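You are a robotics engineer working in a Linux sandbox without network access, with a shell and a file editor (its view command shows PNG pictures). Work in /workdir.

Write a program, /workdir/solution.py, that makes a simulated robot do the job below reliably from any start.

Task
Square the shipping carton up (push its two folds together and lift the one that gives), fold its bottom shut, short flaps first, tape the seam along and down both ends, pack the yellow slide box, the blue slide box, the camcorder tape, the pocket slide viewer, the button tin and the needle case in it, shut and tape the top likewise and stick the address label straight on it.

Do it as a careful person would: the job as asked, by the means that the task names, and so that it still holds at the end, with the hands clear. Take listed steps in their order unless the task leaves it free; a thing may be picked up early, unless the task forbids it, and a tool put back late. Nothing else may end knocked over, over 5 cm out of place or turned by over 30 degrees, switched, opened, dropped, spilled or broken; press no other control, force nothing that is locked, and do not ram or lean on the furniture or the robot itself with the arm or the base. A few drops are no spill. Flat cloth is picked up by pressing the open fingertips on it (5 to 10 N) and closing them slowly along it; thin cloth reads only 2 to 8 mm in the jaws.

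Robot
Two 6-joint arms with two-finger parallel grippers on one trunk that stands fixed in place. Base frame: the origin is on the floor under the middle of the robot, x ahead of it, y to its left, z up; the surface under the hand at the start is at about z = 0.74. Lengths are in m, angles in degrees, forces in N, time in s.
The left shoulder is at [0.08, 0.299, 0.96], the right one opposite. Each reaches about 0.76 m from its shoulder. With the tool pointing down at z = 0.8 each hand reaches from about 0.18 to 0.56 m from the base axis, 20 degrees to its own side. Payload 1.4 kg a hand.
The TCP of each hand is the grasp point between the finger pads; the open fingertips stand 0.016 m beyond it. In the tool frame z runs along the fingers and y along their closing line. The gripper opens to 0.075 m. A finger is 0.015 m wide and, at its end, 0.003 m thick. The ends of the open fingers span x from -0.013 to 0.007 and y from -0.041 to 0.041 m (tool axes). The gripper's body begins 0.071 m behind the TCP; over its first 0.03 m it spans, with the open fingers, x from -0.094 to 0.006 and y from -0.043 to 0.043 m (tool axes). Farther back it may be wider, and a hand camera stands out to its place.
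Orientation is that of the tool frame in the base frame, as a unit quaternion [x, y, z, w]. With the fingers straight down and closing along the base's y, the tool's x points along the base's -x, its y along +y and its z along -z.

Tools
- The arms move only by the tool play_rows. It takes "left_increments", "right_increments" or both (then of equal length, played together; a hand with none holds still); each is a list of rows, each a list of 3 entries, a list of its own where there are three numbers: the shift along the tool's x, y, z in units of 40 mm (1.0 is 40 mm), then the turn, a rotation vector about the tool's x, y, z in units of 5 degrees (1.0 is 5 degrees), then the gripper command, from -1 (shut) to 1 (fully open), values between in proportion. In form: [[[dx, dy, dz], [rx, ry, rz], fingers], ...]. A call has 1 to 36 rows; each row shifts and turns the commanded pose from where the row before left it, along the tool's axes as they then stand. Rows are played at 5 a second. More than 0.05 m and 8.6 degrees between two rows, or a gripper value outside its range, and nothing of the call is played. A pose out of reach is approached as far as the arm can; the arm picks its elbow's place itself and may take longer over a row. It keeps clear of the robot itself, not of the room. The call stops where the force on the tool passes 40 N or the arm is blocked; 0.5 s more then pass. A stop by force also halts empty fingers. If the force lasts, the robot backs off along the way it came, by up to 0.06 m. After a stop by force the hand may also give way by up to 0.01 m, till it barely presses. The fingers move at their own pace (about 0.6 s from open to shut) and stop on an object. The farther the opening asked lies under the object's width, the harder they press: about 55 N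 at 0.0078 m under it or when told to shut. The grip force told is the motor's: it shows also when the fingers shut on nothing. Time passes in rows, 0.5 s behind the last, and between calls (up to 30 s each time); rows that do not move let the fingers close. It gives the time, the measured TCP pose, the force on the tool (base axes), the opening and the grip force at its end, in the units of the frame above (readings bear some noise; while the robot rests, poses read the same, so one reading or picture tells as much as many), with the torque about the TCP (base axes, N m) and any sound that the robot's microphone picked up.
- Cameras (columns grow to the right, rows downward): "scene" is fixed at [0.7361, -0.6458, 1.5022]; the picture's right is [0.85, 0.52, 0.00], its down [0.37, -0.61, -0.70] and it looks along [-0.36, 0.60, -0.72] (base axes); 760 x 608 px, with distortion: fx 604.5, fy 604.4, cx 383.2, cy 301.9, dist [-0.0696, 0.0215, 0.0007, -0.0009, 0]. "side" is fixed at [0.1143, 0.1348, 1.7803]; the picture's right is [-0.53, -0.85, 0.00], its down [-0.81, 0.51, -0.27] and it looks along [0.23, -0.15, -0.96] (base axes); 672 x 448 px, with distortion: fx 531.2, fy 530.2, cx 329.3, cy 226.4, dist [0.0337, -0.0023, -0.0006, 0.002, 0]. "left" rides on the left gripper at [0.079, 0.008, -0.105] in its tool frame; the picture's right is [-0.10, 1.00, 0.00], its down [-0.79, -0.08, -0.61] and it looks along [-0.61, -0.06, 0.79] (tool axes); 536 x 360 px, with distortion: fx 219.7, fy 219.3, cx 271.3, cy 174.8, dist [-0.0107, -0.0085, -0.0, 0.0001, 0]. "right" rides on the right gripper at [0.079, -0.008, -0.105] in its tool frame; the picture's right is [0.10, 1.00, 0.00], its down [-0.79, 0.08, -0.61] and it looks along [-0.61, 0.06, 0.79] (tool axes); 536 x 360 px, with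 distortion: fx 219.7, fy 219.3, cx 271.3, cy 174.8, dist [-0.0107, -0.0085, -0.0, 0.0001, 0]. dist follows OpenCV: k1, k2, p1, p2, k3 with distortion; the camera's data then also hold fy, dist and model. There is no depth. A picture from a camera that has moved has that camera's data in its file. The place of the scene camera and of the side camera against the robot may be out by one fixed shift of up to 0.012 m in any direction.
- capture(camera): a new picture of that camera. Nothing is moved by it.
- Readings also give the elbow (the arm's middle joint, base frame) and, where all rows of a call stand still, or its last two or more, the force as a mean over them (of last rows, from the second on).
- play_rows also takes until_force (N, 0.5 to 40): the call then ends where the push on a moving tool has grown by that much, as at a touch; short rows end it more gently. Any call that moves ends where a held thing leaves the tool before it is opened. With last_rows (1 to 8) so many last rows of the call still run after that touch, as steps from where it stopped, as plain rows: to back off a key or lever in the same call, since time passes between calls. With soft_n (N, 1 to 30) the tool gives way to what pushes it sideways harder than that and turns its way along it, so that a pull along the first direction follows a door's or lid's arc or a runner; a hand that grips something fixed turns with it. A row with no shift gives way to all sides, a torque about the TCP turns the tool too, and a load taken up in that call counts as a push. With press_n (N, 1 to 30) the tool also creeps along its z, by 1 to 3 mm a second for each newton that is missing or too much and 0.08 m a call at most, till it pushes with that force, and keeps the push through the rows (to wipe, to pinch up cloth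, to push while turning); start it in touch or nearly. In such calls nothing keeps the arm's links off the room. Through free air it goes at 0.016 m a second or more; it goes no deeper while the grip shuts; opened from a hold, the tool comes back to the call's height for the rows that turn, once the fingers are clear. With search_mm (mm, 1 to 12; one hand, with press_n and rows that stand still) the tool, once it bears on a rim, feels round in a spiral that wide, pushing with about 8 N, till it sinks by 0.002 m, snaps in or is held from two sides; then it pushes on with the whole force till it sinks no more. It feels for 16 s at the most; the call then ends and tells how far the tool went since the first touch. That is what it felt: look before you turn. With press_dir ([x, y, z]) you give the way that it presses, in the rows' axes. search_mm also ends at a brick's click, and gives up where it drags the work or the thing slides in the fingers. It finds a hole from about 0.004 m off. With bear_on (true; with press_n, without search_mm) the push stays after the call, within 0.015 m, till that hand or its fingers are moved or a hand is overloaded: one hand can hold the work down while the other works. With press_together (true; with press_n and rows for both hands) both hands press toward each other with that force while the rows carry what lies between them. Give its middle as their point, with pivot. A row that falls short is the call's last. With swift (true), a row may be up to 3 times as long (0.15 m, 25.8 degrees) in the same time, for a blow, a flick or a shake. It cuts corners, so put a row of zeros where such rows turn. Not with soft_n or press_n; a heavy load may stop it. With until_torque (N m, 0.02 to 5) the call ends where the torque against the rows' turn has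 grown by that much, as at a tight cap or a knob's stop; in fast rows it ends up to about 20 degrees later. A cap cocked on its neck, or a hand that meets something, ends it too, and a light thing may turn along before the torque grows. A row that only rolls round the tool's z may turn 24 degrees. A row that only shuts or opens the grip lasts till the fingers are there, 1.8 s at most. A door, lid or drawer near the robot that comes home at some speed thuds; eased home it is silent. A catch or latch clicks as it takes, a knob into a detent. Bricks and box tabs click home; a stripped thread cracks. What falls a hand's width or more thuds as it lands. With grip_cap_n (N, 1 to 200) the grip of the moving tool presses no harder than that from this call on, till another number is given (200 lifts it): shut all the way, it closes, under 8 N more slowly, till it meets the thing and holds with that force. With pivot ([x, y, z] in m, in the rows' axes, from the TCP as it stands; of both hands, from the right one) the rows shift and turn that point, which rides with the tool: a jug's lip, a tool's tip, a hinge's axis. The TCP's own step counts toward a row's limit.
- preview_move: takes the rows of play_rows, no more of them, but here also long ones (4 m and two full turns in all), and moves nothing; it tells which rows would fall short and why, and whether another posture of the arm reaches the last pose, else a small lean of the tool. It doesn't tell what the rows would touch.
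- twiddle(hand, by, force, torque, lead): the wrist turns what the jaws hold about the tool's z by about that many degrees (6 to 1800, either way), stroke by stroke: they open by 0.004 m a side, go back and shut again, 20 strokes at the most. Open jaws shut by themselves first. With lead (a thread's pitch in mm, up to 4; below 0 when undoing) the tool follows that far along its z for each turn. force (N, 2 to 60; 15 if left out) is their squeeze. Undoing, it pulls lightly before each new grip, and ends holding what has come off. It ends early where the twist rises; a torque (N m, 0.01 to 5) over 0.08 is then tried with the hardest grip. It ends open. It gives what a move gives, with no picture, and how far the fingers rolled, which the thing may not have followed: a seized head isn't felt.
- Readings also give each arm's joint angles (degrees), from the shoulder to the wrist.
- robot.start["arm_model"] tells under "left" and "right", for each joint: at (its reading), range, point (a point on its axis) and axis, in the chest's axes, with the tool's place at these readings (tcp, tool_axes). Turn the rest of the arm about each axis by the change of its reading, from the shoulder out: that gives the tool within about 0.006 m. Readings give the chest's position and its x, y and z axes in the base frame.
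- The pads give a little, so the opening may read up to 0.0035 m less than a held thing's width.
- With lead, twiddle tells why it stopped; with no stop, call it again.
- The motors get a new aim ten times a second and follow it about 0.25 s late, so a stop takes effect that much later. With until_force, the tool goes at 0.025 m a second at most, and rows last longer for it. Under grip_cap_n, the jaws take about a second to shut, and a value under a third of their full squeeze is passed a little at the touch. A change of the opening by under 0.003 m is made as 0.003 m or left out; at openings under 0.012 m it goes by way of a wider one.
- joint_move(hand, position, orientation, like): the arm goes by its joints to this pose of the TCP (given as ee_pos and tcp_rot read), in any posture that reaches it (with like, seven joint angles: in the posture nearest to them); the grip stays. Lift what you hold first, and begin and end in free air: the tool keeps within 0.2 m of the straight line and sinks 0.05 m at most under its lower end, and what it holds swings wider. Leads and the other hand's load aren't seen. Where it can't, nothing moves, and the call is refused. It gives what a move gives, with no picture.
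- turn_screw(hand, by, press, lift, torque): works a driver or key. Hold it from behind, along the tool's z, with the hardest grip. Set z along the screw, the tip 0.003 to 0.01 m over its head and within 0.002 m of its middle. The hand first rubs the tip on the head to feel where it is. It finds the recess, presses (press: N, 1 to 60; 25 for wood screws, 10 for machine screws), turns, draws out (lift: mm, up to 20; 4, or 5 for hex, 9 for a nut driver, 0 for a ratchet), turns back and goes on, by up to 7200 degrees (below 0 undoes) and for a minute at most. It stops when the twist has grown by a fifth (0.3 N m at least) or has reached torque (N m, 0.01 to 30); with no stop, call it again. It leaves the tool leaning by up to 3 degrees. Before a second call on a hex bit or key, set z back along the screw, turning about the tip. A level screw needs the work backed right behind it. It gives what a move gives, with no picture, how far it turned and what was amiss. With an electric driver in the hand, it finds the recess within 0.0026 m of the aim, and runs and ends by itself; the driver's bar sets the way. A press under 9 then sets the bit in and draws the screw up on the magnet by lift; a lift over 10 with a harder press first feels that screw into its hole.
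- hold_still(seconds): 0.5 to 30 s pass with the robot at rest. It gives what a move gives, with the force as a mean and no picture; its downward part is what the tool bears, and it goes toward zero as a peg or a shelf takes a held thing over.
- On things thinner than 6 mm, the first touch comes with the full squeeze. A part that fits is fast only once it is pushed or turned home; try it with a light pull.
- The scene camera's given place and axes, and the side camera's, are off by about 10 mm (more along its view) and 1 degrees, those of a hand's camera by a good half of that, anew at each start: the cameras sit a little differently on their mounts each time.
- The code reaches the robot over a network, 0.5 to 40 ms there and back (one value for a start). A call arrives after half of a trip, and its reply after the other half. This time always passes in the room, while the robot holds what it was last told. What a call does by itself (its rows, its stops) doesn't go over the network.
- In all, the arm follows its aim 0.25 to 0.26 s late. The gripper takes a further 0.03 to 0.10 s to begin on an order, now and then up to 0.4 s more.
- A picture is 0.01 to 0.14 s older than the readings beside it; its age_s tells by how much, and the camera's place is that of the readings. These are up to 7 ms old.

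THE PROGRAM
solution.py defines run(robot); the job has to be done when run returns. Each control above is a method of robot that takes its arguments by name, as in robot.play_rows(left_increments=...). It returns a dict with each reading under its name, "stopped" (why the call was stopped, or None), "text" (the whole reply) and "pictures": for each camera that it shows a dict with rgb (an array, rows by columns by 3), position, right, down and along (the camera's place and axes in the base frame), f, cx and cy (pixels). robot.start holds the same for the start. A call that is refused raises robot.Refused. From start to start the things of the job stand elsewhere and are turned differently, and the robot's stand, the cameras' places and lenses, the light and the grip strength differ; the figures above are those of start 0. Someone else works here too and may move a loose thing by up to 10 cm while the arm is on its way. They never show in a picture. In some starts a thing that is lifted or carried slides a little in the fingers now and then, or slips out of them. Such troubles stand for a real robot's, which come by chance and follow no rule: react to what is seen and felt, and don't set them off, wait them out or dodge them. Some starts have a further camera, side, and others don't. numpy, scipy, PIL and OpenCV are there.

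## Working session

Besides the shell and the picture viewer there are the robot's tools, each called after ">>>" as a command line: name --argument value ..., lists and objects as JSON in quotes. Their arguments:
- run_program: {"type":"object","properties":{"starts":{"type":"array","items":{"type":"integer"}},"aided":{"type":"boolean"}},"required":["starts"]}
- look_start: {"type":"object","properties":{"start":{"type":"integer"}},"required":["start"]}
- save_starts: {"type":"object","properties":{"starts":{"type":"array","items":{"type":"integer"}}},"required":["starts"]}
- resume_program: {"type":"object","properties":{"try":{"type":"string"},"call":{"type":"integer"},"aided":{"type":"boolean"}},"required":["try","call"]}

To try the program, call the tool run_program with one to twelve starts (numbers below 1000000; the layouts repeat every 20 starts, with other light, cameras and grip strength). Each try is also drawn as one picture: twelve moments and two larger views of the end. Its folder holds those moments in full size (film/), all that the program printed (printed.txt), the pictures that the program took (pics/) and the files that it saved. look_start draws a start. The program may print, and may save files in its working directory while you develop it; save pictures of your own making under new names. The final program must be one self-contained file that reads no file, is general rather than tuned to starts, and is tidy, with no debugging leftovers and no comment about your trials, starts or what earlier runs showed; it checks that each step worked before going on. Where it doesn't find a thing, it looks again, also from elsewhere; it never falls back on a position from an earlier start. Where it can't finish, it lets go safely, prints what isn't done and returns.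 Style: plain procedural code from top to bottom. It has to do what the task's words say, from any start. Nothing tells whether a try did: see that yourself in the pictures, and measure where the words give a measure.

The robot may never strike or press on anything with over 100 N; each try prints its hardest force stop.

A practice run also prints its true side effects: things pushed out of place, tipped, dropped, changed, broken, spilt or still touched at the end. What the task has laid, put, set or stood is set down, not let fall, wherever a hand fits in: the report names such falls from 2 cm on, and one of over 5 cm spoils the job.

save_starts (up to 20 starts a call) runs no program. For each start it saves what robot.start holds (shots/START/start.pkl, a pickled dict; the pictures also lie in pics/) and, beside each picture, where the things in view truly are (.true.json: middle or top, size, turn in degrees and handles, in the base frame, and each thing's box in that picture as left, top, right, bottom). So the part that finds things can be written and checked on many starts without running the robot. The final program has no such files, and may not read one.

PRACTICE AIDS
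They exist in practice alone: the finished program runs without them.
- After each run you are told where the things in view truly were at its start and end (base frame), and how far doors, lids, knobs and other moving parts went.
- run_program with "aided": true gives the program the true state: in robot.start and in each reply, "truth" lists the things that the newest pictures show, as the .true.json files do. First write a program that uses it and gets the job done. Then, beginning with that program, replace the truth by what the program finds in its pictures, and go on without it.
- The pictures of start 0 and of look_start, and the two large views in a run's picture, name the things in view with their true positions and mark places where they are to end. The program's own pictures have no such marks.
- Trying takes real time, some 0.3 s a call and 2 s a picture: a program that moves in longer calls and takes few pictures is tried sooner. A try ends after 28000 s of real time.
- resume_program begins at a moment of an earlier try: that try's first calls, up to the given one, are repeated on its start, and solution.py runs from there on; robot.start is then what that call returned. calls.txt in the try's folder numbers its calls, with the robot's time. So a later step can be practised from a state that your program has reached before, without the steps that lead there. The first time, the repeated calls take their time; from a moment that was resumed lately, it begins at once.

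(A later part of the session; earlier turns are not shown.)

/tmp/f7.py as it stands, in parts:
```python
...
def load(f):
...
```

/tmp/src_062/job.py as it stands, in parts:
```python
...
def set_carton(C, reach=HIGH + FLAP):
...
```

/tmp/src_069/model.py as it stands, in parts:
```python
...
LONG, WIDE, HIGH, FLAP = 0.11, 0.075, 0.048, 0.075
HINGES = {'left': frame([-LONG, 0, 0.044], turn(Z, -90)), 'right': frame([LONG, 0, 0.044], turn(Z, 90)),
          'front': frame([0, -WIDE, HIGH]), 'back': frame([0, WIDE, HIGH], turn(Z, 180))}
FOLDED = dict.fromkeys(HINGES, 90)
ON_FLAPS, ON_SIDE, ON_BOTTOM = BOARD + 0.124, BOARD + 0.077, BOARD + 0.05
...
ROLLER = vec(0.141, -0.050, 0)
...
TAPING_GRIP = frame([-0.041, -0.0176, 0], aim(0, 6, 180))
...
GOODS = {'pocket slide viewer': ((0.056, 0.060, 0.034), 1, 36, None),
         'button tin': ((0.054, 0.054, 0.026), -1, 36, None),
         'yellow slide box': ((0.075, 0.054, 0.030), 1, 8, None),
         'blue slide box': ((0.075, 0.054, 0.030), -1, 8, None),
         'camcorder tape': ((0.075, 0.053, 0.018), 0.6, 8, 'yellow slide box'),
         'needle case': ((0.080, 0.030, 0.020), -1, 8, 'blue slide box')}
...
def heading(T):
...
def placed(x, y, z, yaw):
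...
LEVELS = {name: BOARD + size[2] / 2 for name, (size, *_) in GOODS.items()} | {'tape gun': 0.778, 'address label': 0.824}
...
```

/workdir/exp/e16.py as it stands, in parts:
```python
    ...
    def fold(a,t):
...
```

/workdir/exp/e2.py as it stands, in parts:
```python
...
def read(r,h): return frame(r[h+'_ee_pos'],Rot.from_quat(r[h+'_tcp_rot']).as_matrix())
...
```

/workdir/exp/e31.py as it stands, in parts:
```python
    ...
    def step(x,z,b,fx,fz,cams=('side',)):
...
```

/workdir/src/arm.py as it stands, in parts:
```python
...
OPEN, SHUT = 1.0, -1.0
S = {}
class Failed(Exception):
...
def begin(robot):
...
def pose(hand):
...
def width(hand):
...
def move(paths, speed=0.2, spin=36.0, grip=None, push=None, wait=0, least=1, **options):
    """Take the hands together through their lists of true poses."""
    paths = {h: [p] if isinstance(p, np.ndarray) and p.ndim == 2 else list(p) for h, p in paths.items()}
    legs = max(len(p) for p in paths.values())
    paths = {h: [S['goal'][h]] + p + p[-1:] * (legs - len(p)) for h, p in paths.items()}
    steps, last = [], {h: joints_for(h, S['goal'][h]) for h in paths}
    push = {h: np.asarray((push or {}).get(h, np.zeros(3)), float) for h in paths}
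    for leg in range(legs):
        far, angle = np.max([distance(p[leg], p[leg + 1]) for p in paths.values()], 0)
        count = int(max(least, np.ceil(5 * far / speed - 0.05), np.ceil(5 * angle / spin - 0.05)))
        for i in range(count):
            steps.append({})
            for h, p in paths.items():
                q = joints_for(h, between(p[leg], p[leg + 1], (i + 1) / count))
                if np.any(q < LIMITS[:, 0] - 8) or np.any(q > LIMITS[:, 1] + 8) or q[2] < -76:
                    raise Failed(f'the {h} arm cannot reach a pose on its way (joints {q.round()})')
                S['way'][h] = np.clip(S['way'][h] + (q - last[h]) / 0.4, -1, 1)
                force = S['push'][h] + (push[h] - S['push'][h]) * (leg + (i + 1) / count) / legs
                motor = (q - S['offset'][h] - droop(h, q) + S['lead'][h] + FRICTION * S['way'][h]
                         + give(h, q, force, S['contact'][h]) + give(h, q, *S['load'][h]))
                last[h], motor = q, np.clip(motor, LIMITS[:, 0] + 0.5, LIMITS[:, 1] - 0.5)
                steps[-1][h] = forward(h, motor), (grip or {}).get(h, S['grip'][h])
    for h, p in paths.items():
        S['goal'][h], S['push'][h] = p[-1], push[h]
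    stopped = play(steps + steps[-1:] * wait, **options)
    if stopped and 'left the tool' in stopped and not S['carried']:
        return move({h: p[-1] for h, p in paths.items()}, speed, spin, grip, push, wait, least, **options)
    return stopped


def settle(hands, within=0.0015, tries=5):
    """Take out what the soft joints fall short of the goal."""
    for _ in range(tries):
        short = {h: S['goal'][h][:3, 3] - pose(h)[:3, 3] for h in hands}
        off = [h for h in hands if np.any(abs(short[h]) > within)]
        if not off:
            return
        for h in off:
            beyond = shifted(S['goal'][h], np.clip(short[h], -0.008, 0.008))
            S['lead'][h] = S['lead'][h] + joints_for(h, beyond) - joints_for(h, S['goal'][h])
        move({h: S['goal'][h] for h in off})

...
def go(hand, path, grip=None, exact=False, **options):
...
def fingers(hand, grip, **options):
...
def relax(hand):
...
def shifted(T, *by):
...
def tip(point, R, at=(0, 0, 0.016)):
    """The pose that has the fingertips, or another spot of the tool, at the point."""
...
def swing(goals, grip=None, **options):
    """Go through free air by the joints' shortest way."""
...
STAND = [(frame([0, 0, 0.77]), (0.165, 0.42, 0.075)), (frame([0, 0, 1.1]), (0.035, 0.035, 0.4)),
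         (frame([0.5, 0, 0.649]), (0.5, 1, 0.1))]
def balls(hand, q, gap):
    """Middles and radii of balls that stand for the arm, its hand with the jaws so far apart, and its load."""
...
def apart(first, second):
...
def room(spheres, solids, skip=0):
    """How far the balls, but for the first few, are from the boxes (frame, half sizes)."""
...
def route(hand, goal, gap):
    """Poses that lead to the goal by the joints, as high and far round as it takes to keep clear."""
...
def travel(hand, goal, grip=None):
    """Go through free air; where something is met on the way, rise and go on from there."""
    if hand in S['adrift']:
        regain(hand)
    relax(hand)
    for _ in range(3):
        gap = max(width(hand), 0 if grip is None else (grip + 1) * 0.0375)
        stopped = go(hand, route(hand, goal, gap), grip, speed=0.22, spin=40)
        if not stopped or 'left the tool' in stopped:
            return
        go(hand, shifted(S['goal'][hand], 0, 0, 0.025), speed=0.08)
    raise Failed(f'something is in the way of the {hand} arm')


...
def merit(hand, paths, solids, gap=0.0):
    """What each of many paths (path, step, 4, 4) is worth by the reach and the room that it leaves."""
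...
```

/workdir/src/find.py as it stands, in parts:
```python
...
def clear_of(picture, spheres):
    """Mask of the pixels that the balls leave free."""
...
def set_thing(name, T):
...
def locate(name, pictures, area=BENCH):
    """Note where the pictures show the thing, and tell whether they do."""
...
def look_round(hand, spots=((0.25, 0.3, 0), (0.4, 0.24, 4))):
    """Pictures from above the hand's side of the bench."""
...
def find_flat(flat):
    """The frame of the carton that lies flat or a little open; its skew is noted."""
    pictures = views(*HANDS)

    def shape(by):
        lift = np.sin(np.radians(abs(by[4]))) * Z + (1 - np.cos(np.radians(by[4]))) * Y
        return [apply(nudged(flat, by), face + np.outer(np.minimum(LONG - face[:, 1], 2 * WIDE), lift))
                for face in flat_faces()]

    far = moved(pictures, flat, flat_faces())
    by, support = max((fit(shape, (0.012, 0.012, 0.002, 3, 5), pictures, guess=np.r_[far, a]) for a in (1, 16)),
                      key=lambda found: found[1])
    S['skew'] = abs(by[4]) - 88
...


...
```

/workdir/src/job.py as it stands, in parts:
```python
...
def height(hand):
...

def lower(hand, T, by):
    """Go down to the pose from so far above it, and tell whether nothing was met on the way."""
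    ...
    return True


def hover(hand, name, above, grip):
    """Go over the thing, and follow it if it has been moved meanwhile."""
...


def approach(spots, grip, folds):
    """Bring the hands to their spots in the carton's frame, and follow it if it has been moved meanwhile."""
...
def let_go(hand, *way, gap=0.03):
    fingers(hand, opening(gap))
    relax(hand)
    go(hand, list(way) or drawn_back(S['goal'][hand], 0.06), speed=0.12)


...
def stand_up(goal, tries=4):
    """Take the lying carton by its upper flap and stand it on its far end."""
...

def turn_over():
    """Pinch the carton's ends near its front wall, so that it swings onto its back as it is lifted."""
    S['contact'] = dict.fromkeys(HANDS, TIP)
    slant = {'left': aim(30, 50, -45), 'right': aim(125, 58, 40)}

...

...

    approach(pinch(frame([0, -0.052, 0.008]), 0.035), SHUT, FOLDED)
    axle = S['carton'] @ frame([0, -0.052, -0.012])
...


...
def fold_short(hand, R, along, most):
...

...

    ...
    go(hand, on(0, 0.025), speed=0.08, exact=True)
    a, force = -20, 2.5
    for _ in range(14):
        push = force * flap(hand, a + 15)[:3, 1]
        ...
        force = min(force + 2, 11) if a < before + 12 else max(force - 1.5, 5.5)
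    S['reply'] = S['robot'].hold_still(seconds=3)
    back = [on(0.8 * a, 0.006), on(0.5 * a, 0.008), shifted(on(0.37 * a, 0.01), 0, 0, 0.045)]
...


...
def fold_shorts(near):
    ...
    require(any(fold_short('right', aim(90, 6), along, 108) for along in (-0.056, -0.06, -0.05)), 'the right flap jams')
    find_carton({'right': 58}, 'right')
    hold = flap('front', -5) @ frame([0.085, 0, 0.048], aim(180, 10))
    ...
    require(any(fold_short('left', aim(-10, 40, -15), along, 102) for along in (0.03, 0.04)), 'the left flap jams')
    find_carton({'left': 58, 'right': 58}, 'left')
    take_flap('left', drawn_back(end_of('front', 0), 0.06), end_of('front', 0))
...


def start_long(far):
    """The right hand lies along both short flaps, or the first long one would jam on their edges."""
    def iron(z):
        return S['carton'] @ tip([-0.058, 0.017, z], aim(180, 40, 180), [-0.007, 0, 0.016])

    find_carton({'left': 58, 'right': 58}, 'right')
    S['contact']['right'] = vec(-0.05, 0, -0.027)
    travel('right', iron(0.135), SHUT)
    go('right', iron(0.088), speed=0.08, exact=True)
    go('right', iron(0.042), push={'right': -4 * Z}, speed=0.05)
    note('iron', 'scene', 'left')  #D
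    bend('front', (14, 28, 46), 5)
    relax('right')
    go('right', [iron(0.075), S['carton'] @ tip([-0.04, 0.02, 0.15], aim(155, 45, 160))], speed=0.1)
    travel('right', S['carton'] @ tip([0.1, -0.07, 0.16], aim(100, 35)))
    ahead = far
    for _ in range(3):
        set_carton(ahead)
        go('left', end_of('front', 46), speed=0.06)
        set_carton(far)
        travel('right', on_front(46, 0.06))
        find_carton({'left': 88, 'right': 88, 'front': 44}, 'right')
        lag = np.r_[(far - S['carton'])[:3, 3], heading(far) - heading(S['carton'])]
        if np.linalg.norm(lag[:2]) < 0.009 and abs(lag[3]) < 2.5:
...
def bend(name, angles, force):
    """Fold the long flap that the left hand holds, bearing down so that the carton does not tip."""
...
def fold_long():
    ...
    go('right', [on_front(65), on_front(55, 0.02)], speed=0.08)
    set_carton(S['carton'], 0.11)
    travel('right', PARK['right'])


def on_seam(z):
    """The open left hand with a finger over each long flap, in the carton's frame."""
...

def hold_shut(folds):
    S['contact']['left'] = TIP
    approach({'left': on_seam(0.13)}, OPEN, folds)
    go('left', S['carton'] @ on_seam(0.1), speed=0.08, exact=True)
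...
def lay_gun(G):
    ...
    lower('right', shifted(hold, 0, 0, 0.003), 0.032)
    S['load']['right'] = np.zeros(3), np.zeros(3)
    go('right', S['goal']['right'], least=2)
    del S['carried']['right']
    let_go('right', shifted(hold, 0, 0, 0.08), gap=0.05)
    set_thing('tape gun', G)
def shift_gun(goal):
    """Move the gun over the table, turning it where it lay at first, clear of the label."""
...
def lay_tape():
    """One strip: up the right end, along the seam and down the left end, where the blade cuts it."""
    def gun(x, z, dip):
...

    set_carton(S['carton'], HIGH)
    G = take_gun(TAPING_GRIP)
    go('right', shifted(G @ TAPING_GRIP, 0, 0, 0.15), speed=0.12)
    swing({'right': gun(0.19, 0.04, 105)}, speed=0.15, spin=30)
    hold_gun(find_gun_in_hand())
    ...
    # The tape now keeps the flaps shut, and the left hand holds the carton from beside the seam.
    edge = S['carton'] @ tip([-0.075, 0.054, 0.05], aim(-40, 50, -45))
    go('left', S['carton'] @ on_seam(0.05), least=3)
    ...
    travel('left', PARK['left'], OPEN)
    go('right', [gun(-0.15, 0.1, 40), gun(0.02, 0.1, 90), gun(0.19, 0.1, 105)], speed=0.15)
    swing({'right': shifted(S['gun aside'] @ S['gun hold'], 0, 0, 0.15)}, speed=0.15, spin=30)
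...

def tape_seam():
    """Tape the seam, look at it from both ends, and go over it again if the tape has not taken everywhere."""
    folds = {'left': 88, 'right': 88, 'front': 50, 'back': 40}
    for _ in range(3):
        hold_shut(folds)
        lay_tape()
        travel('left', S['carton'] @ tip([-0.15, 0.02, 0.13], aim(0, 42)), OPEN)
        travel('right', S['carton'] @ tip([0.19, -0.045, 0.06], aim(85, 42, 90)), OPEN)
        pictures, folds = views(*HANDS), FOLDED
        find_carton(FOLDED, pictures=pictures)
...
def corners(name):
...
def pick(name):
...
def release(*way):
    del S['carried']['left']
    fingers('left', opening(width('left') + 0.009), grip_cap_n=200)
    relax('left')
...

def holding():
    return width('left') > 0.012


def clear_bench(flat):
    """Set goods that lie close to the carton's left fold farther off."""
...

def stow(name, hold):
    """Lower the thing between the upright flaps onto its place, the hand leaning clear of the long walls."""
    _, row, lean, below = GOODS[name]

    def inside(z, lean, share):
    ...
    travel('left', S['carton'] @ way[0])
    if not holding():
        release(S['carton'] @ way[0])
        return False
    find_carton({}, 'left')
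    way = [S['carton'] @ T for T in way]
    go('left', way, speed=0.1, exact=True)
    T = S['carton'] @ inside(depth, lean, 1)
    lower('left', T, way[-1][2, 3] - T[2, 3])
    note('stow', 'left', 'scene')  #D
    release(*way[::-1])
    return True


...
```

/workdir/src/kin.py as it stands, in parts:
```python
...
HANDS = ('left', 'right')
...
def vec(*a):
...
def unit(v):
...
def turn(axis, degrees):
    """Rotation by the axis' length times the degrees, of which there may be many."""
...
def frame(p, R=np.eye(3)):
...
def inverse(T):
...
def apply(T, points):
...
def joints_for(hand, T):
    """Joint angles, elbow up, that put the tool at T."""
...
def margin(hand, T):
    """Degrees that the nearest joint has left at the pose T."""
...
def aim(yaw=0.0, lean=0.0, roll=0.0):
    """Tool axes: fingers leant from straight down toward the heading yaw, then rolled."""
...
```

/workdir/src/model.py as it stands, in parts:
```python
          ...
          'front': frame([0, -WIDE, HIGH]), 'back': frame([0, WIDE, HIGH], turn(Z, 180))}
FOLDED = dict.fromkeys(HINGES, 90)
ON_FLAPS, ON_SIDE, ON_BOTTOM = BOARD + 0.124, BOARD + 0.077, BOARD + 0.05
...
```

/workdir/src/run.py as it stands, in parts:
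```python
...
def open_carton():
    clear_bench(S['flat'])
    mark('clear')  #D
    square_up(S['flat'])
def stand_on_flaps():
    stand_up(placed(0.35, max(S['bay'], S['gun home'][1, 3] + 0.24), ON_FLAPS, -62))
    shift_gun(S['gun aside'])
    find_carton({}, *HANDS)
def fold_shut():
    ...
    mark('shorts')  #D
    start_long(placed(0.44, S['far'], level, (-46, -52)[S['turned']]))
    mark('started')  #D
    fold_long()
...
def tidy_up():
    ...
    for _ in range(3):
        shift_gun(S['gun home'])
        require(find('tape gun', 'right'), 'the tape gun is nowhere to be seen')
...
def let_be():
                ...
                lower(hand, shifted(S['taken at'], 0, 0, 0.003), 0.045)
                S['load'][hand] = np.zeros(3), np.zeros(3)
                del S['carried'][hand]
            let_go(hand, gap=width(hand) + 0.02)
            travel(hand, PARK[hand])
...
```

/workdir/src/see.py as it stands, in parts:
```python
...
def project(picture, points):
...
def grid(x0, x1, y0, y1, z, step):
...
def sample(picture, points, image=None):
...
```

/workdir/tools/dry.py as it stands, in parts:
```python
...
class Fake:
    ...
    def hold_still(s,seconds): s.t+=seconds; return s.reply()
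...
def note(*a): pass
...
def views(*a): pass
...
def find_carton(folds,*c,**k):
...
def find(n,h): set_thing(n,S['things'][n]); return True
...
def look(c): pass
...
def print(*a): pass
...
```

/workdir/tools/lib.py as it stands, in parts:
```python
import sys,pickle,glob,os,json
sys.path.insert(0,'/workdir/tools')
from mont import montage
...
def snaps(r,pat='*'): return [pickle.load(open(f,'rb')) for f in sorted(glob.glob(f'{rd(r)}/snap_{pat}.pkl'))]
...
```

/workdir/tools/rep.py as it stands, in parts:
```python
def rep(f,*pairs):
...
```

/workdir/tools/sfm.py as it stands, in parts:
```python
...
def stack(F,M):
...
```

```bash
cd /workdir && cp -r src /tmp/src_070 && cat tools/rep.py && cat > /tmp/p1.py <<'E'
import sys; sys.path.insert(0,'/workdir/tools')
from rep import rep
rep('job',
'''    def iron(z):
        return S['carton'] @ tip([-0.058, 0.017, z], aim(180, 40, 180), [-0.007, 0, 0.016])

    find_carton({'left': 58, 'right': 58}, 'right')
    S['contact']['right'] = vec(-0.05, 0, -0.027)
    travel('right', iron(0.135), SHUT)
    go('right', iron(0.088), speed=0.08, exact=True)
    go('right', iron(0.042), push={'right': -4 * Z}, speed=0.05)
    note('iron', 'scene', 'left')  #D
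    bend('front', (14, 28, 46), 5)
    relax('right')
    go('right', [iron(0.075), S['carton'] @ tip([-0.04, 0.02, 0.15], aim(155, 45, 160))], speed=0.1)
    travel('right', S['carton'] @ tip([0.1, -0.07, 0.16], aim(100, 35)))
    ahead = far
''',
'''    def iron(x, z, lean=40):
        return S['carton'] @ tip([x, 0.017, z], aim(180, lean, 180), [-0.007, 0, 0.016])

    for x, force in ((-0.047, 5), (-0.043, 7), (-0.051, 9)):
        find_carton(CREASED, 'right')
        S['contact']['right'] = vec(-0.04, 0, -0.017)
        travel('right', iron(-0.058, 0.135, 30), SHUT)
        go('right', iron(x - 0.011, 0.095, 26), speed=0.08, exact=True)
        go('right', iron(x, 0.056, 26), push={'right': -3 * Z}, speed=0.05)
        note('toe', 'left')  #D
        go('right', [iron(x, 0.047, 36), iron(-0.056, 0.042)], push={'right': -force * Z}, speed=0.03)
        note('iron', 'scene', 'left')  #D
        if held_up('right') < 0.016:
            bend('front', (14, 28, 46), 5)
            if held_up('left') < 0.012 and width('left') < 0.006:
                break
            bend('front', (20, 0), 0)
        go('right', iron(-0.058, 0.135, 30), speed=0.08)
    else:
        raise Failed('the front flap jams on the short ones')
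    relax('right')
    go('right', [iron(-0.058, 0.075), S['carton'] @ tip([-0.04, 0.02, 0.15], aim(155, 45, 160))], speed=0.1)


def drag(far):
    """Take the carton by its front flap to where the tape gun has room to go round it."""
    travel('right', S['carton'] @ tip([0.1, -0.07, 0.16], aim(100, 35)))
    ahead = far
''',
'''def lower(hand''','''def held_up(hand):
    return height(hand) - apply(S['goal'][hand], S['contact'][hand])[2]


def lower(hand''',
"find_carton({'left': 58, 'right': 58}, 'left')","find_carton(CREASED, 'left')",
"find_carton({'right': 58}, 'right')","find_carton({'right': 60}, 'right')",
"hold_still(seconds=3)","hold_still(seconds=7)",
"tip([-0.075, 0.054, 0.05], aim(-40, 50, -45))","tip([-0.04, 0.054, 0.05], aim(-40, 50, -45))",
"swing({'right': gun(0.19, 0.04, 105)}","swing({'right': gun(0.18, 0.04, 105)}",
"gun(0.02, 0.1, 90), gun(0.19, 0.1, 105)]","gun(0.02, 0.1, 90), gun(0.16, 0.09, 100)]",
'''        travel('right', S['carton'] @ tip([0.19, -0.045, 0.06], aim(85, 42, 90)), OPEN)
''','''        travel('right', view_of_end(), OPEN)
''',
'''def tape_seam():''','''def view_of_end():
    """The pose in reach from which the right hand's camera has the fullest view of the carton's right end."""
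    poses = np.array([tip([LONG, 0, 0.025], aim(yaw, lean), [0, aside, 0.09])
                      for yaw in range(70, 121, 10) for lean in (35, 45, 55, 65) for aside in (0.05, 0.08)])
    eyes = (poses @ S['mount']['right'])[:, 0, 3]
    return S['carton'] @ poses[np.argmax(merit('right', S['carton'] @ poses[:, None], S['solids'].values(), 0.1) + 5 * eyes)]


def tape_seam():''',
"'right': aim(125, 58, 40)}","'right': aim(np.interp(heading(S['carton']), [-44, -24], [125, 106]), 58, 40)}",
"0.008]), 0.035), SHUT, FOLDED)","0.008]), 0.03), SHUT, FOLDED)",
)
s=open('/workdir/src/job.py').read()
a,b=s.index('def clear_bench'),s.index('def stow')
s=s[:a]+'''def set_aside(name, border):
    hold, G = pick(name), S['things'][name]
    spots = frame(apply(S['flat'], grid(-0.05, 0.17, border + 0.06, 0.33, LEVELS[name] + 0.002, 0.01).reshape(-1, 3)), G[:3, :3])
    others = list(S['solids'].values())
    free = room(balls('left', joints_for('left', spots @ hold), width('left') + 0.02), others)
    worth = merit('left', np.stack([spots, frame(0.045 * Z) @ spots], 1) @ hold, others) + 60 * np.minimum(free, 0.04)
    T = spots[np.argmax(worth)] @ hold
    go('left', shifted(T, 0, 0, 0.045), speed=0.12, exact=True)
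    if holding():
        lower('left', T, 0.045)
    release(shifted(T, 0, 0, 0.045))
    set_thing(name, T @ inverse(hold))


def clear_bench(beyond, fold=0.0):
    """Set goods farther to the left that lie where the carton is going to be, or where the hand goes to its left fold."""
    border = beyond - S['flat'][1, 3]
    for _ in range(8):
        pictures, near = look_round('left'), []
        for name in GOODS:
            locate(name, pictures)
            x, y, _ = apply(inverse(S['flat']) @ S['things'][name], corners(name)).T
            if y.min() < border or (y.min() < fold and x.min() < 0.03 and x.max() > -0.03):
                near.append(name)
        if not near:
            return
        set_aside(near[0], max(border, 0.125))
    raise Failed('the goods keep lying in the way of the carton')


'''+s[b:]
open('/workdir/src/job.py','w').write(s)
rep('model',"FOLDED = dict.fromkeys(HINGES, 90)","CREASED, FOLDED = dict.fromkeys(HANDS, 60), dict.fromkeys(HINGES, 90)")
rep('run',"    clear_bench(S['flat'])\n","    clear_bench(max(S['flat'][1, 3] + 0.125, S['bay'] + 0.145), 0.15)\n",
"""    stand_up(placed(0.35, max(S['bay'], S['gun home'][1, 3] + 0.24), ON_FLAPS, -62))
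""","""    y = max(S['bay'], S['gun home'][1, 3] + 0.24)
    clear_bench(y + 0.14)
    stand_up(placed(0.35, y, ON_FLAPS, -62))
""",
"""    start_long(placed(0.44, S['far'], level, (-46, -52)[S['turned']]))
""","""    start_long()
    drag(placed(0.44, S['far'], level, (-48, -52)[S['turned']]))
""",
"    turn_over()\n","    clear_bench(S['bay'] + 0.135)\n    turn_over()\n")
E
python3 /tmp/p1.py; cat tools/dry.py; cat > /tmp/r2.py <<'E'
exec(open('/workdir/tools/lib.py').read())
st,_=pickle.load(open('runs/070_start903/ck_taped.pkl','rb')); S.update(st)
p=snaps('070_start903','045*')[0][0][2]
for lev in (ON_FLAPS,ON_BOTTOM):
  for x,y,h in ((0.41,-0.11,-56),(0.43,-0.095,-48),(0.45,-0.085,-38),(0.465,-0.09,-28)):
    set_carton(placed(x,y,lev,h),HIGH); T=view_of_end(); C=S['carton']; p['T']=T@S['mount']['right']
    b=balls('right',joints_for('right',T),0.075); cl=clear_of(p,[b])
    pts=apply(C,[(0.112,y,z) for y in(-0.048,0.048) for z in (0.037,0.012)]+[(x,y,0.05) for x in (0.1,0.04) for y in (-0.048,0.048)])
    print(h,int(margin('right',T)),'room %.3f'%room(b,list(S['solids'].values())+STAND),'eye',apply(inverse(C),p['T'][:3,3]),'face',(C[:3,:3].T@unit(p['T'][:3,3]-pts[:4].mean(0))).round(2),project(p,pts).astype(int).tolist(),sample(p,pts[None],cl))
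E
python3 /tmp/r2.py
```

```text
def rep(f,*pairs):
    p=f if '/' in f else f'/workdir/src/{f}.py'; s=open(p).read()
    for a,b in zip(pairs[::2],pairs[1::2]):
        assert s.count(a)==1,(s.count(a),a); s=s.replace(a,b)
    open(p,'w').write(s)
# dry.py layout [-v]: ideal robot, reports reach and clearance by line of job.py
exec(open('/workdir/tools/lib.py').read())
import traceback,time
LOG={}; HELD=[0]
class Fake:
    Refused=Exception
    def __init__(s): s.T={h:PARK[h].copy() for h in HANDS}; s.w={h:0.075 for h in HANDS}; s.t=0; s.n=0; s.start=s.reply()
    def reply(s):
        r={'stopped':None,'text':'heard: rip snap','t':s.t,'pictures':{}}
        for h in HANDS:
            q=joints_for(h,s.T[h])-FRICTION*S.get('way',{h:0})[h]; k=-SIDE[h]
            if 'push' in S: q=q-give(h,q,S['push'][h],S['contact'][h])-give(h,q,*S['load'][h])
            T=forward(h,q)
            r.update({h+'_ee_pos':T[:3,3],h+'_tcp_rot':Rot.from_matrix(T[:3,:3]).as_quat(),h+'_width':s.w[h],h+'_joint angles':[k*q[0],q[1],0,q[2]+90,q[3],90-k*q[4],k*q[5]]})
        return r
    def hold_still(s,seconds): s.t+=seconds; return s.reply()
    def play_rows(s,**a):
        fr=[f for f in traceback.extract_stack() if f.filename in('job.py','find.py')]; key=STAGE+' '+fr[-1].name+' '+'/'.join(str(f.lineno) for f in fr[-2:]) if fr else STAGE; s.n+=1
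        hs=[h for h in HANDS if h+'_increments' in a]
        for i in range(len(a[hs[0]+'_increments'])):
            for h in hs:
                d,r,g=a[h+'_increments'][i]; s.T[h]=s.T[h]@frame(np.array(d)*0.04,turn(r,5)); s.w[h]=max((g+1)*0.0375,HELD[0] if h=='left' else 0.0004)
            s.t+=0.2; r=s.reply(); q={h:joints_of(r,h) for h in HANDS}; B={h:balls(h,q[h],s.w[h]) for h in HANDS}
            oth=[v for k,v in S['solids'].items() if k!='carton']
            v=[min(margin(h,s.T[h]) for h in hs),apart(*B.values())*1000,min(room(B[h],STAND[:2]) for h in hs)*1000,min(room(B[h],oth) for h in hs)*1000,min(room(B[h],[S['solids']['carton']]) for h in hs)*1000 if 'carton' in S['solids'] and any(f.name in('travel','swing') for f in traceback.extract_stack()) else 999]
            if '-w' in sys.argv and v[1]<6:
                D=np.linalg.norm(B['left'][0][:,None]-B['right'][0],axis=2)-B['left'][1][:,None]-B['right'][1]; say(key,np.unravel_index(D.argmin(),D.shape))
            LOG[key]=np.minimum(LOG.get(key,v),v)
        s.t+=0.5; return s.reply()
def note(*a): pass
mark=rolled=check=note
def require(*a): pass
TR=truth_of(int(sys.argv[1]))
FL=placed(*TR['shipping carton']['centre'][:2],0,0)
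def find_flat(f): S['skew']+=6; return f
def shift_frame(b): pass
def views(*a): pass
def untaped(p): return []
def pushing(h): return vec(5,5,-5)
def find_carton(folds,*c,**k):
    set_carton(S['carton'],HIGH+FLAP*np.cos(np.radians(min(folds.get(n,0) for n in HINGES))))
    if folds: S['skew']=0
    return {n:folds.get(n,0) for n in HINGES}
def find(n,h): set_thing(n,S['things'][n]); return True
def find_gun_in_hand(): return S['gun hold']
_pick,_release=pick,release
def pick(n):
    HELD[0]=GOODS[n][0][1]; G=S['things'][n]; H=best_hold(n,G); h=_pick(n)
    if '-p' in sys.argv: say('  ',STAGE,n,G[:2,3].round(2),'lean %.0f side %.0f'%(np.degrees(np.arcsin(-H[2,0]))-GOODS[n][2],np.degrees(np.arcsin(H[2,1]))))
    return h
def release(*a): HELD[0]=0; _release(*a)
def survey(): pass
def look(c): pass
def prepared(p): pass
def calibrate(p): pass
def find_all(p):
    S['middle']=FL[1,3]; S['solids']['wall']=frame([0.3,FL[1,3]+0.65,1]),(1,0.1,1); [look_round(h) for h in HANDS]
    for n in GOODS:
        t=TR.get(n,{'centre':[0.23,FL[1,3]+0.185,0.766],'yaw':-90}); set_thing(n,placed(*t['centre'],t['yaw']))
    set_thing('tape gun',FL@placed(0.041,-0.357,0.778,5)); set_thing('address label',FL@frame([0.107,-0.5,0.824])); M=placed(0,0,0,float(os.environ.get('YAW',3)))
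    for n,T in S['things'].items(): set_thing(n,M@T)
    return M@FL
def fit(*a,**k): return np.zeros(4),1
def saw(*a): pass
say=print
def print(*a): pass
STAGE=''
begin(Fake())
for f in (get_ready,open_carton,stand_on_flaps,fold_shut,tape_seam,stand_on_bottom,pack,fold_shut,tape_seam,put_label_on,tidy_up):
    STAGE=n=f.__name__+str(S.get('turned',''))
    try: f()
    except Failed as e: say('FAILED',n,e,[f.lineno for f in traceback.extract_tb(e.__traceback__) if f.filename=='job.py']); break
say(sys.argv[1],'t %.0f calls %d'%(S['robot'].t,S['robot'].n),'[margin arms stand things carton]')
for k,v in LOG.items():
    if '-v' in sys.argv or np.any(v<[5,15,8,0,0]): say('  ',k,v.round().astype(int))
-56 24 room 0.066 eye [ 0.291 -0.132  0.032] face [ 0.8  -0.6   0.03] [[411, 145], [419, 111], [321, 134], [324, 111], [415, 162], [327, 146], [445, 161], [359, 147]] [[1 1 1 1 1 1 1 1]]
-48 23 room 0.068 eye [ 0.291 -0.132  0.032] face [ 0.8  -0.6   0.03] [[411, 145], [419, 111], [321, 134], [324, 111], [415, 162], [327, 146], [445, 161], [359, 147]] [[1 1 1 1 1 1 1 1]]
-38 24 room 0.060 eye [ 0.265 -0.162  0.032] face [ 0.69 -0.73  0.03] [[404, 145], [412, 110], [326, 135], [330, 112], [411, 162], [333, 147], [456, 164], [372, 149]] [[1 1 1 1 1 1 1 1]]
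-28 24 room 0.050 eye [ 0.234 -0.186  0.032] face [ 0.55 -0.83  0.03] [[395, 144], [402, 108], [333, 135], [336, 113], [404, 162], [340, 147], [464, 166], [384, 151]] [[1 1 1 1 1 1 1 1]]
-56 34 room 0.029 eye [ 0.288 -0.129  0.068] face [ 0.79 -0.58  0.19] [[415, 135], [418, 101], [321, 140], [323, 118], [420, 154], [327, 153], [449, 161], [359, 158]] [[1 1 1 1 1 1 1 1]]
-48 33 room 0.036 eye [ 0.288 -0.129  0.068] face [ 0.79 -0.58  0.19] [[415, 135], [418, 101], [321, 140], [323, 118], [420, 154], [327, 153], [449, 161], [359, 158]] [[1 1 1 1 1 1 1 1]]
-38 24 room 0.040 eye [ 0.265 -0.162  0.032] face [ 0.69 -0.73  0.03] [[404, 145], [412, 110], [326, 135], [330, 112], [411, 162], [333, 147], [456, 164], [372, 149]] [[1 1 1 1 1 1 1 1]]
-28 13 room 0.033 eye [ 0.237 -0.172  0.032] face [ 0.59 -0.81  0.04] [[365, 141], [371, 105], [300, 132], [303, 109], [373, 159], [308, 144], [424, 161], [349, 147]] [[1 1 1 1 1 1 1 1]]
```

```bash
cd /workdir && cat > /tmp/p1.py <<'E'
import sys; sys.path.insert(0,'/workdir/tools')
from rep import rep
rep('job',"def start_long(far):","def start_long():",
'''    poses = np.array([tip([LONG, 0, 0.025], aim(yaw, lean), [0, aside, 0.09])
                      for yaw in range(70, 121, 10) for lean in (35, 45, 55, 65) for aside in (0.05, 0.08)])
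    eyes = (poses @ S['mount']['right'])[:, 0, 3]
    return S['carton'] @ poses[np.argmax(merit('right', S['carton'] @ poses[:, None], S['solids'].values(), 0.1) + 5 * eyes)]
''','''    poses = np.array([tip([LONG, 0, HIGH], aim(yaw, lean), [0.01, aside, 0.09])
                      for yaw in range(60, 141, 10) for lean in range(15, 56, 8) for aside in (0.03, 0.06, 0.09)])
    facing = ((poses @ S['mount']['right'])[:, (0, 2), 3] - (LONG, HIGH)).min(1)
    poses = S['carton'] @ poses
    return poses[np.argmax(merit('right', poses[:, None], S['solids'].values(), 0.1) + 10 * facing)]
''',"has the fullest view of the carton's right end","best sees the carton's right end and its top")
E
python3 /tmp/p1.py; python3 /tmp/r2.py | sed 's/\[\[[0-9]*,.*\]\] \[\[/[[/'
```

```text
-56 24 room 0.088 eye [ 0.236 -0.138  0.174] face [ 0.52 -0.58  0.63] [[1 1 1 1 1 1 1 1]]
-48 12 room 0.088 eye [ 0.236 -0.138  0.174] face [ 0.52 -0.58  0.63] [[1 1 1 1 1 1 1 1]]
-38 23 room 0.081 eye [ 0.21  -0.173  0.15 ] face [ 0.42 -0.74  0.53] [[1 1 1 1 1 1 1 1]]
-28 14 room 0.056 eye [ 0.182 -0.176  0.125] face [ 0.33 -0.82  0.47] [[1 1 1 1 1 1 1 1]]
-56 16 room 0.090 eye [ 0.266 -0.07   0.194] face [ 0.64 -0.29  0.71] [[1 1 1 1 1 1 1 1]]
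-48 32 room 0.088 eye [ 0.236 -0.138  0.174] face [ 0.52 -0.58  0.63] [[1 1 1 1 1 1 1 1]]
-38 28 room 0.085 eye [ 0.239 -0.153  0.15 ] face [ 0.54 -0.65  0.53] [[1 1 1 1 1 1 1 1]]
-28 30 room 0.076 eye [ 0.21  -0.186  0.125] face [ 0.42 -0.8   0.43] [[1 1 1 1 1 1 1 1]]
```

```bash
cd /workdir && cat > /tmp/p1.py <<'E'
import sys; sys.path.insert(0,'/workdir/tools')
from rep import rep
rep('arm','''def require(''','''class Slipped(Failed):
    pass


def require(''',
'''    if stopped and 'left the tool' in stopped and not S['carried']:
        return move({h: p[-1] for h, p in paths.items()}, speed, spin, grip, push, wait, least, **options)
    return stopped
''','''    if stopped and 'left the tool' in stopped and not S['carried']:
        return move({h: p[-1] for h, p in paths.items()}, speed, spin, grip, push, wait, least, **options)
    for h in list(S['carried']):
        if stopped:
            fingers(h, SHUT)
        if width(h) < 0.012:
            unload(h)
            print('    SLIPPED', h)  #D
            raise Slipped(f'something slipped out of the {h} hand')
    return stopped


def unload(hand):
    S['carried'].pop(hand, None)
    S['load'][hand] = np.zeros(3), np.zeros(3)
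''',
'''        stopped = go(hand, route(hand, goal, gap), grip, speed=0.22, spin=40)
        if not stopped or 'left the tool' in stopped:
            return
''','''        if not go(hand, route(hand, goal, gap), grip, speed=0.22, spin=40):
            return
''')
rep('job','''def hover(''','''def ease_off(hand):
    relax(hand)
    go(hand, pose(hand), least=4)


def persist(step, *details):
    """Do the step, and begin it again if what it carries slips out of the hand."""
    for _ in range(3):
        with suppress(Slipped):
            return step(*details)
        for hand in HANDS:
            ease_off(hand)
            go(hand, shifted(pose(hand), 0, 0, 0.04), speed=0.08, grip_cap_n=200)
    return step(*details)


def hover(''',
'''    S['load']['right'] = np.zeros(3), np.zeros(3)
    go('right', S['goal']['right'], least=2)
    del S['carried']['right']
''','''    unload('right')
    go('right', S['goal']['right'], least=2)
''',
'''    del S['carried']['left']
''','''    unload('left')
''',
'''def holding():
    return width('left') > 0.012


''','',
'''    if holding():
        lower('left', T, 0.045)
''','''    lower('left', T, 0.045)
''',
"        set_aside(near[0], max(border, 0.125))","        persist(set_aside, near[0], max(border, 0.125))",
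'''def stow(name, hold):
    """Lower the thing between the upright flaps onto its place, the hand leaning clear of the long walls."""
    _, row, lean, below = GOODS[name]
''','''def stow(name):
    """Lower the thing between the upright flaps onto its place, the hand leaning clear of the long walls."""
    hold, (_, row, lean, below) = pick(name), GOODS[name]
''',
'''    if not holding():
        release(S['carton'] @ way[0])
        return False
''','',
'''    go('left', way, speed=0.1, exact=True)
    T = S['carton'] @ inside(depth, lean, 1)
    lower('left', T, way[-1][2, 3] - T[2, 3])
''','''    T = S['carton'] @ inside(depth, lean, 1)
    with suppress(Slipped):
        go('left', way, speed=0.1, exact=True)
        lower('left', T, way[-1][2, 3] - T[2, 3])
''',
'''    release(*way[::-1])
    return True
''','''    release(*way[::-1])
''',
'''        for _ in range(3):
            if stow(name, pick(name)) or not find(name, 'left'):
                break
        else:
            raise Failed(f'the {name} keeps slipping out of the hand')
        S['solids'].pop(name, None)
''','''        persist(stow, name)
''',
'''def hold_shut(folds):''','''def hold_shut():''',
"approach({'left': on_seam(0.13)}, OPEN, folds)","approach({'left': on_seam(0.13)}, OPEN, S['folds'])",
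'''    set_carton(S['carton'], 0.11)
''','''    set_carton(S['carton'], 0.11)
    S['folds'] = {'left': 88, 'right': 88, 'front': 50, 'back': 40}
''',
'''    set_carton(S['carton'], HIGH)
    G = take_gun''','''    hold_shut()
    set_carton(S['carton'], HIGH)
    G = take_gun''',
'''    edge = S['carton'] @''','''    S['folds'] = FOLDED
    edge = S['carton'] @''',
'''    folds = {'left': 88, 'right': 88, 'front': 50, 'back': 40}
    for _ in range(3):
        hold_shut(folds)
        lay_tape()
''','''    for _ in range(3):
        persist(lay_tape)
''',
"pictures, folds = views(*HANDS), FOLDED","pictures = views(*HANDS)",
'''    a, force = -20, 2.5
    for _ in range(14):''','''    a, force = -20, 2.5
    for _ in range(12):''',
)
rep('run',"    shift_gun(S['gun aside'])","    persist(shift_gun, S['gun aside'])","        shift_gun(S['gun home'])","        persist(shift_gun, S['gun home'])",
'''            relax(hand)
            go(hand, pose(hand), least=4)
''','''            ease_off(hand)
''',
'''                S['load'][hand] = np.zeros(3), np.zeros(3)
                del S['carried'][hand]
''','''                unload(hand)
''')
rep('tools/dry.py',"def look(c): pass","def look(c): pass\ndef locate(*a): pass",
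"s.w[h]=max((g+1)*0.0375,HELD[0] if h=='left' else 0.0004)","s.w[h]=max((g+1)*0.0375,HELD[0] if h=='left' else 0.022 if 'right' in S['carried'] else 0.0004)",
"begin(Fake())","begin(Fake()); S['mount']['right']=frame([0.079,-0.008,-0.105])")
E
python3 /tmp/p1.py; for l in 8 12 0; do YAW=$((l==8?-3:3)) python3 tools/dry.py $l; done
```

```text
8 t 810 calls 527 [margin arms stand things carton]
   get_ready look_round 195 [  5 339 123 101 999]
   open_carton0 look_round 605/195 [  5 340 120  49 999]
   open_carton0 lift_fold 146/109 [ 38 167 118  -1 999]
   open_carton0 press_down 110/86 [ 44 165 117  -7 999]
   open_carton0 press_down 110/87 [ 47 165 117  -7 999]
   open_carton0 lift_fold 146/119 [ 42 175 116 -11 999]
   open_carton0 lift_fold 146/128 [ 20 170  91 -16 999]
   stand_on_flaps0 look_round 605/195 [  5 374 123 110  69]
   fold_shut0 take_flap 297/70 [  4  75 129 163  23]
   fold_shut0 start_long 313 [  4  77 127 200  20]
   tape_seam0 roll 490/451 [ 36   5  39 135 999]
   stand_on_bottom0 look_round 605/195 [  5 278 123 110  92]
   fold_shut1 fold_long 373 [  1 139  57 131 999]
   tape_seam1 roll 490/451 [ 20   4  42 271 999]
12 t 818 calls 519 [margin arms stand things carton]
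   open_carton0 press_down 110/86 [ 38 157 108  -5 999]
   open_carton0 press_down 110/87 [ 41 159 108  -5 999]
   open_carton0 lift_fold 146/119 [ 44 159 109 -10 999]
   open_carton0 lift_fold 146/128 [ 36 114 110 -16 999]
   stand_on_flaps0 stand_up 210 [  3 284  16 133 999]
   stand_on_flaps0 lay_gun 437/424 [ 31 253  37  -7 999]
   stand_on_flaps0 lower 425/20 [ 31 391  45 -10 999]
   fold_shut0 fold_short 293/276 [  4  57 120 149 999]
   fold_shut0 take_flap 297/70 [  4  79 128 160  23]
   fold_shut0 start_long 313 [  4  75 125 199  22]
   tape_seam0 take_gun 457/411 [ 39 190  43  -5 999]
   tape_seam0 lay_tape 36/459 [ 26 125  85  60  -1]
   tape_seam0 roll 484/451 [ 42  11  43 160 999]
   tape_seam0 roll 485/451 [ 46  10  40 266 999]
   tape_seam0 roll 486/451 [ 42   8  29 274 999]
   tape_seam0 roll 488/451 [ 35   7  26 252 999]
   tape_seam0 roll 490/451 [ 38   5  36 247 999]
   tape_seam0 lay_tape 36/493 [ 44   8 116 199 999]
   tape_seam0 lay_gun 500/424 [ 27 501  43  -5 999]
   tape_seam0 lower 425/20 [ 37 538  40  -5 999]
   pack1 hover 566/47 [  4 159  22  32  46]
   fold_shut1 fold_long 373 [  1 140  69 234 999]
   tape_seam1 take_gun 457/411 [ 39 158  43  -5 999]
   tape_seam1 roll 486/451 [ 27  13  32 253 999]
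   tape_seam1 roll 490/451 [ 24   4  38 240 999]
   tape_seam1 lay_gun 500/424 [ 27 501  43  -5 999]
   tape_seam1 lower 425/20 [ 37 538  40  -5 999]
   put_label_on1 shove 535 [ 48 476 114 -11 999]
   put_label_on1 shove 536 [ 41 316 114 -11 999]
   tidy_up1 take_gun 434/411 [ 31 528  43  -5 999]
0 t 826 calls 546 [margin arms stand things carton]
   open_carton0 press_down 110/86 [ 43 163 114  -6 999]
   open_carton0 press_down 110/87 [ 46 163 114  -6 999]
   open_carton0 lift_fold 146/119 [ 46 174 114 -13 999]
   open_carton0 lift_fold 146/128 [ 30 129 105 -14 999]
   fold_shut0 fold_short 293/276 [  5  57 109 146 999]
   fold_shut0 take_flap 297/70 [  4  77 129 163  23]
   fold_shut0 start_long 313 [  4  76 126 204  21]
   tape_seam0 roll 490/451 [ 36   5  39 199 999]
   fold_shut1 fold_long 373 [  1 139  67 232 999]
   tape_seam1 roll 490/451 [ 20   4  42 353 999]
```

```bash
cd /workdir && YAW=3 python3 tools/dry.py 12 -w | grep np.int | sort | uniq -c; for v in "-0.075, 0.054, 0.05], aim(-40, 50, -45)" "-0.04, 0.054, 0.05], aim(-48, 54, -48)" "-0.03, 0.056, 0.05], aim(-50, 56, -50)"; do sed -i "s/edge = S\['carton'\] @ tip(\[.*/edge = S['carton'] @ tip([$v)/" src/job.py; echo $v;  for l in 12 8; do YAW=3 python3 tools/dry.py $l -v | grep -E "tape_seam. (roll 4(8[4-9]|9)|lay_tape 36/4(8|9[0-5]))" | sed 's/ *tape_seam//; s/\[ */[/; s/  */ /g' | awk '{printf "%s%s,%s] ", $1, $4, $5}'; echo; done; done
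```

```text
      1 tape_seam0 roll 490/451 (np.int64(12), np.int64(28))
      2 tape_seam1 roll 490/451 (np.int64(12), np.int64(28))
-0.075, 0.054, 0.05], aim(-40, 50, -45)
0[43,53] 0[44,103] 0[46,95] 0[42,20] 0[46,22] 0[42,18] 0[41,15] 0[35,10] 0[38,4] 0[38,13] 0[43,27] 0[43,33] 1[41,52] 1[42,102] 1[47,91] 1[33,19] 1[34,21] 1[27,18] 1[26,15] 1[21,10] 1[24,3] 1[23,12] 1[41,24] 1[41,32] 
0[45,52] 0[45,103] 0[47,96] 0[37,20] 0[45,22] 0[41,17] 0[40,14] 0[33,10] 0[36,4] 0[36,12] 0[45,27] 0[45,33] 1[42,52] 1[43,102] 1[48,92] 1[30,19] 1[32,21] 1[24,17] 1[24,14] 1[18,10] 1[20,3] 1[20,12] 1[42,23] 1[42,32] 
-0.04, 0.054, 0.05], aim(-48, 54, -48)
0[35,53] 0[37,73] 0[37,70] 0[42,14] 0[46,12] 0[42,4] 0[41,7] 0[35,1] 0[38,21] 0[38,9] 0[37,1] 0[31,11] 1[35,52] 1[36,71] 1[41,66] 1[33,9] 1[34,7] 1[27,-3] 1[26,13] 1[21,4] 1[24,21] 1[23,20] 1[35,8] 1[35,24] 
0[37,53] 0[39,73] 0[38,72] 0[37,25] 0[45,23] 0[41,16] 0[40,22] 0[33,16] 0[36,21] 0[36,22] 0[38,14] 0[33,23] 1[36,52] 1[37,71] 1[42,67] 1[30,21] 1[32,18] 1[24,6] 1[24,19] 1[18,12] 1[20,20] 1[20,29] 1[36,15] 1[36,35] 
-0.03, 0.056, 0.05], aim(-50, 56, -50)
0[31,53] 0[34,66] 0[34,65] 0[42,12] 0[46,10] 0[42,2] 0[41,3] 0[35,0] 0[38,16] 0[38,2] 0[34,-1] 0[27,3] 1[33,52] 1[34,64] 1[39,61] 1[33,0] 1[34,-3] 1[27,-14] 1[26,1] 1[21,-5] 1[24,24] 1[23,9] 1[33,-1] 1[32,13] 
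0[31,53] 0[35,66] 0[35,66] 0[37,24] 0[45,22] 0[41,16] 0[40,18] 0[33,15] 0[36,28] 0[36,16] 0[35,13] 0[27,16] 1[33,52] 1[35,64] 1[39,62] 1[30,13] 1[32,10] 1[24,-4] 1[24,7] 1[18,2] 1[20,31] 1[20,16] 1[34,3] 1[30,21] 
```

```bash
cd /workdir && cat > /tmp/r3.py <<'E'
exec(open('/workdir/tools/lib.py').read())
hold=TAPING_GRIP
GB=np.array([(x, -0.0176, 0, 0.02) for x in (-0.138, -0.105, -0.075)]+[(0.038+0.032*np.cos(a),0.01+0.032*np.sin(a),0,0.031) for a in np.arange(8)*np.pi/4]+[(0.12, -0.035, 0, 0.032)])
S['carried']['right'] = np.c_[apply(inverse(hold), GB[:, :3]), GB[:, 3]]
def gun(C,x,z,dip):
    R = turn(Y, dip) @ turn(X, 90); return C @ frame(vec(x, 0, z) - R @ ROLLER, R) @ hold
path=[(x, 0.062, np.interp(x, [-0.06, 0.035], [35, 100])) for x in np.linspace(0.04, -0.103, 8)]+[(-0.13,0.05,35),(-0.124,0.002,33),(-0.124,0.002,58),(-0.15,0.004,40)]
Cs=[placed(0.43,y,l,h) for y in(-0.085,-0.1) for l,h in((ON_FLAPS,-48),(ON_BOTTOM,-52))]
R=[balls('right',joints_for('right',np.array([gun(C,*g) for g in path])),0.022) for C in Cs]
for x in(-0.075,-0.05,-0.04,-0.03):
    out=[]
    for a in [(y,l,r) for y in(-45,-40,-35,-30,-25) for l in(45,50,55,60) for r in(-55,-45,-35)]:
        out.append((min(apart(balls('left',joints_for('left',C@tip([x,0.054,0.05],aim(*a))),0),b).min() for C,b in zip(Cs,R)).round(3).item(),a))
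    print(x,sorted(out)[-4:],[o for o in out if o[1]==(-40,50,-45)])
E
python3 /tmp/r3.py
```

```text
-0.075 [(0.029, (-35, 60, -55)), (0.03, (-45, 60, -55)), (0.03, (-45, 60, -45)), (0.03, (-40, 60, -55))] [(0.027, (-40, 50, -45))]
-0.05 [(0.029, (-40, 60, -45)), (0.029, (-40, 60, -35)), (0.029, (-35, 60, -55)), (0.03, (-40, 60, -55))] [(0.024, (-40, 50, -45))]
-0.04 [(0.028, (-35, 55, -55)), (0.028, (-35, 60, -45)), (0.029, (-40, 60, -35)), (0.029, (-35, 60, -55))] [(0.018, (-40, 50, -45))]
-0.03 [(0.025, (-35, 60, -35)), (0.026, (-35, 55, -45)), (0.027, (-35, 60, -45)), (0.029, (-35, 60, -55))] [(0.012, (-40, 50, -45))]
```

```bash
cd /workdir && sed -i "s/edge = S\['carton'\] @ tip(\[.*/edge = S['carton'] @ tip([-0.04, 0.054, 0.05], aim(-35, 55, -50))/" src/job.py && YAW=3 python3 tools/dry.py 5 | grep -E "FAIL|calls|tape_seam" ; python3 tools/mk.py && python3 -m pyflakes solution.py 2>/dev/null | head; grep -n "budget" solution.py
```

```text
FAILED open_carton0 the goods keep lying in the way of the carton [614]
5 t 164 calls 150 [margin arms stand things carton]
1874:            if s.n>1900 or time.time()-T0>4200: raise SystemExit('budget')
```

```bash
cd /workdir && python3 - <<'E'
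import sys; sys.path.insert(0,'/workdir/tools')
from rep import rep
rep('job',"max(border, 0.125))","max(border, 0.15))","border + 0.06, 0.33","border + 0.052, 0.335")
E
for l in 5 0 10 13 2 4; do YAW=3 python3 tools/dry.py $l | grep -E "FAIL|calls|aside|open_carton0 (lower|release|pick)" ; done; python3 tools/mk.py
```

```text
5 t 817 calls 519 [margin arms stand things carton]
0 t 827 calls 546 [margin arms stand things carton]
10 t 830 calls 537 [margin arms stand things carton]
13 t 803 calls 528 [margin arms stand things carton]
2 t 809 calls 518 [margin arms stand things carton]
4 t 819 calls 520 [margin arms stand things carton]
```

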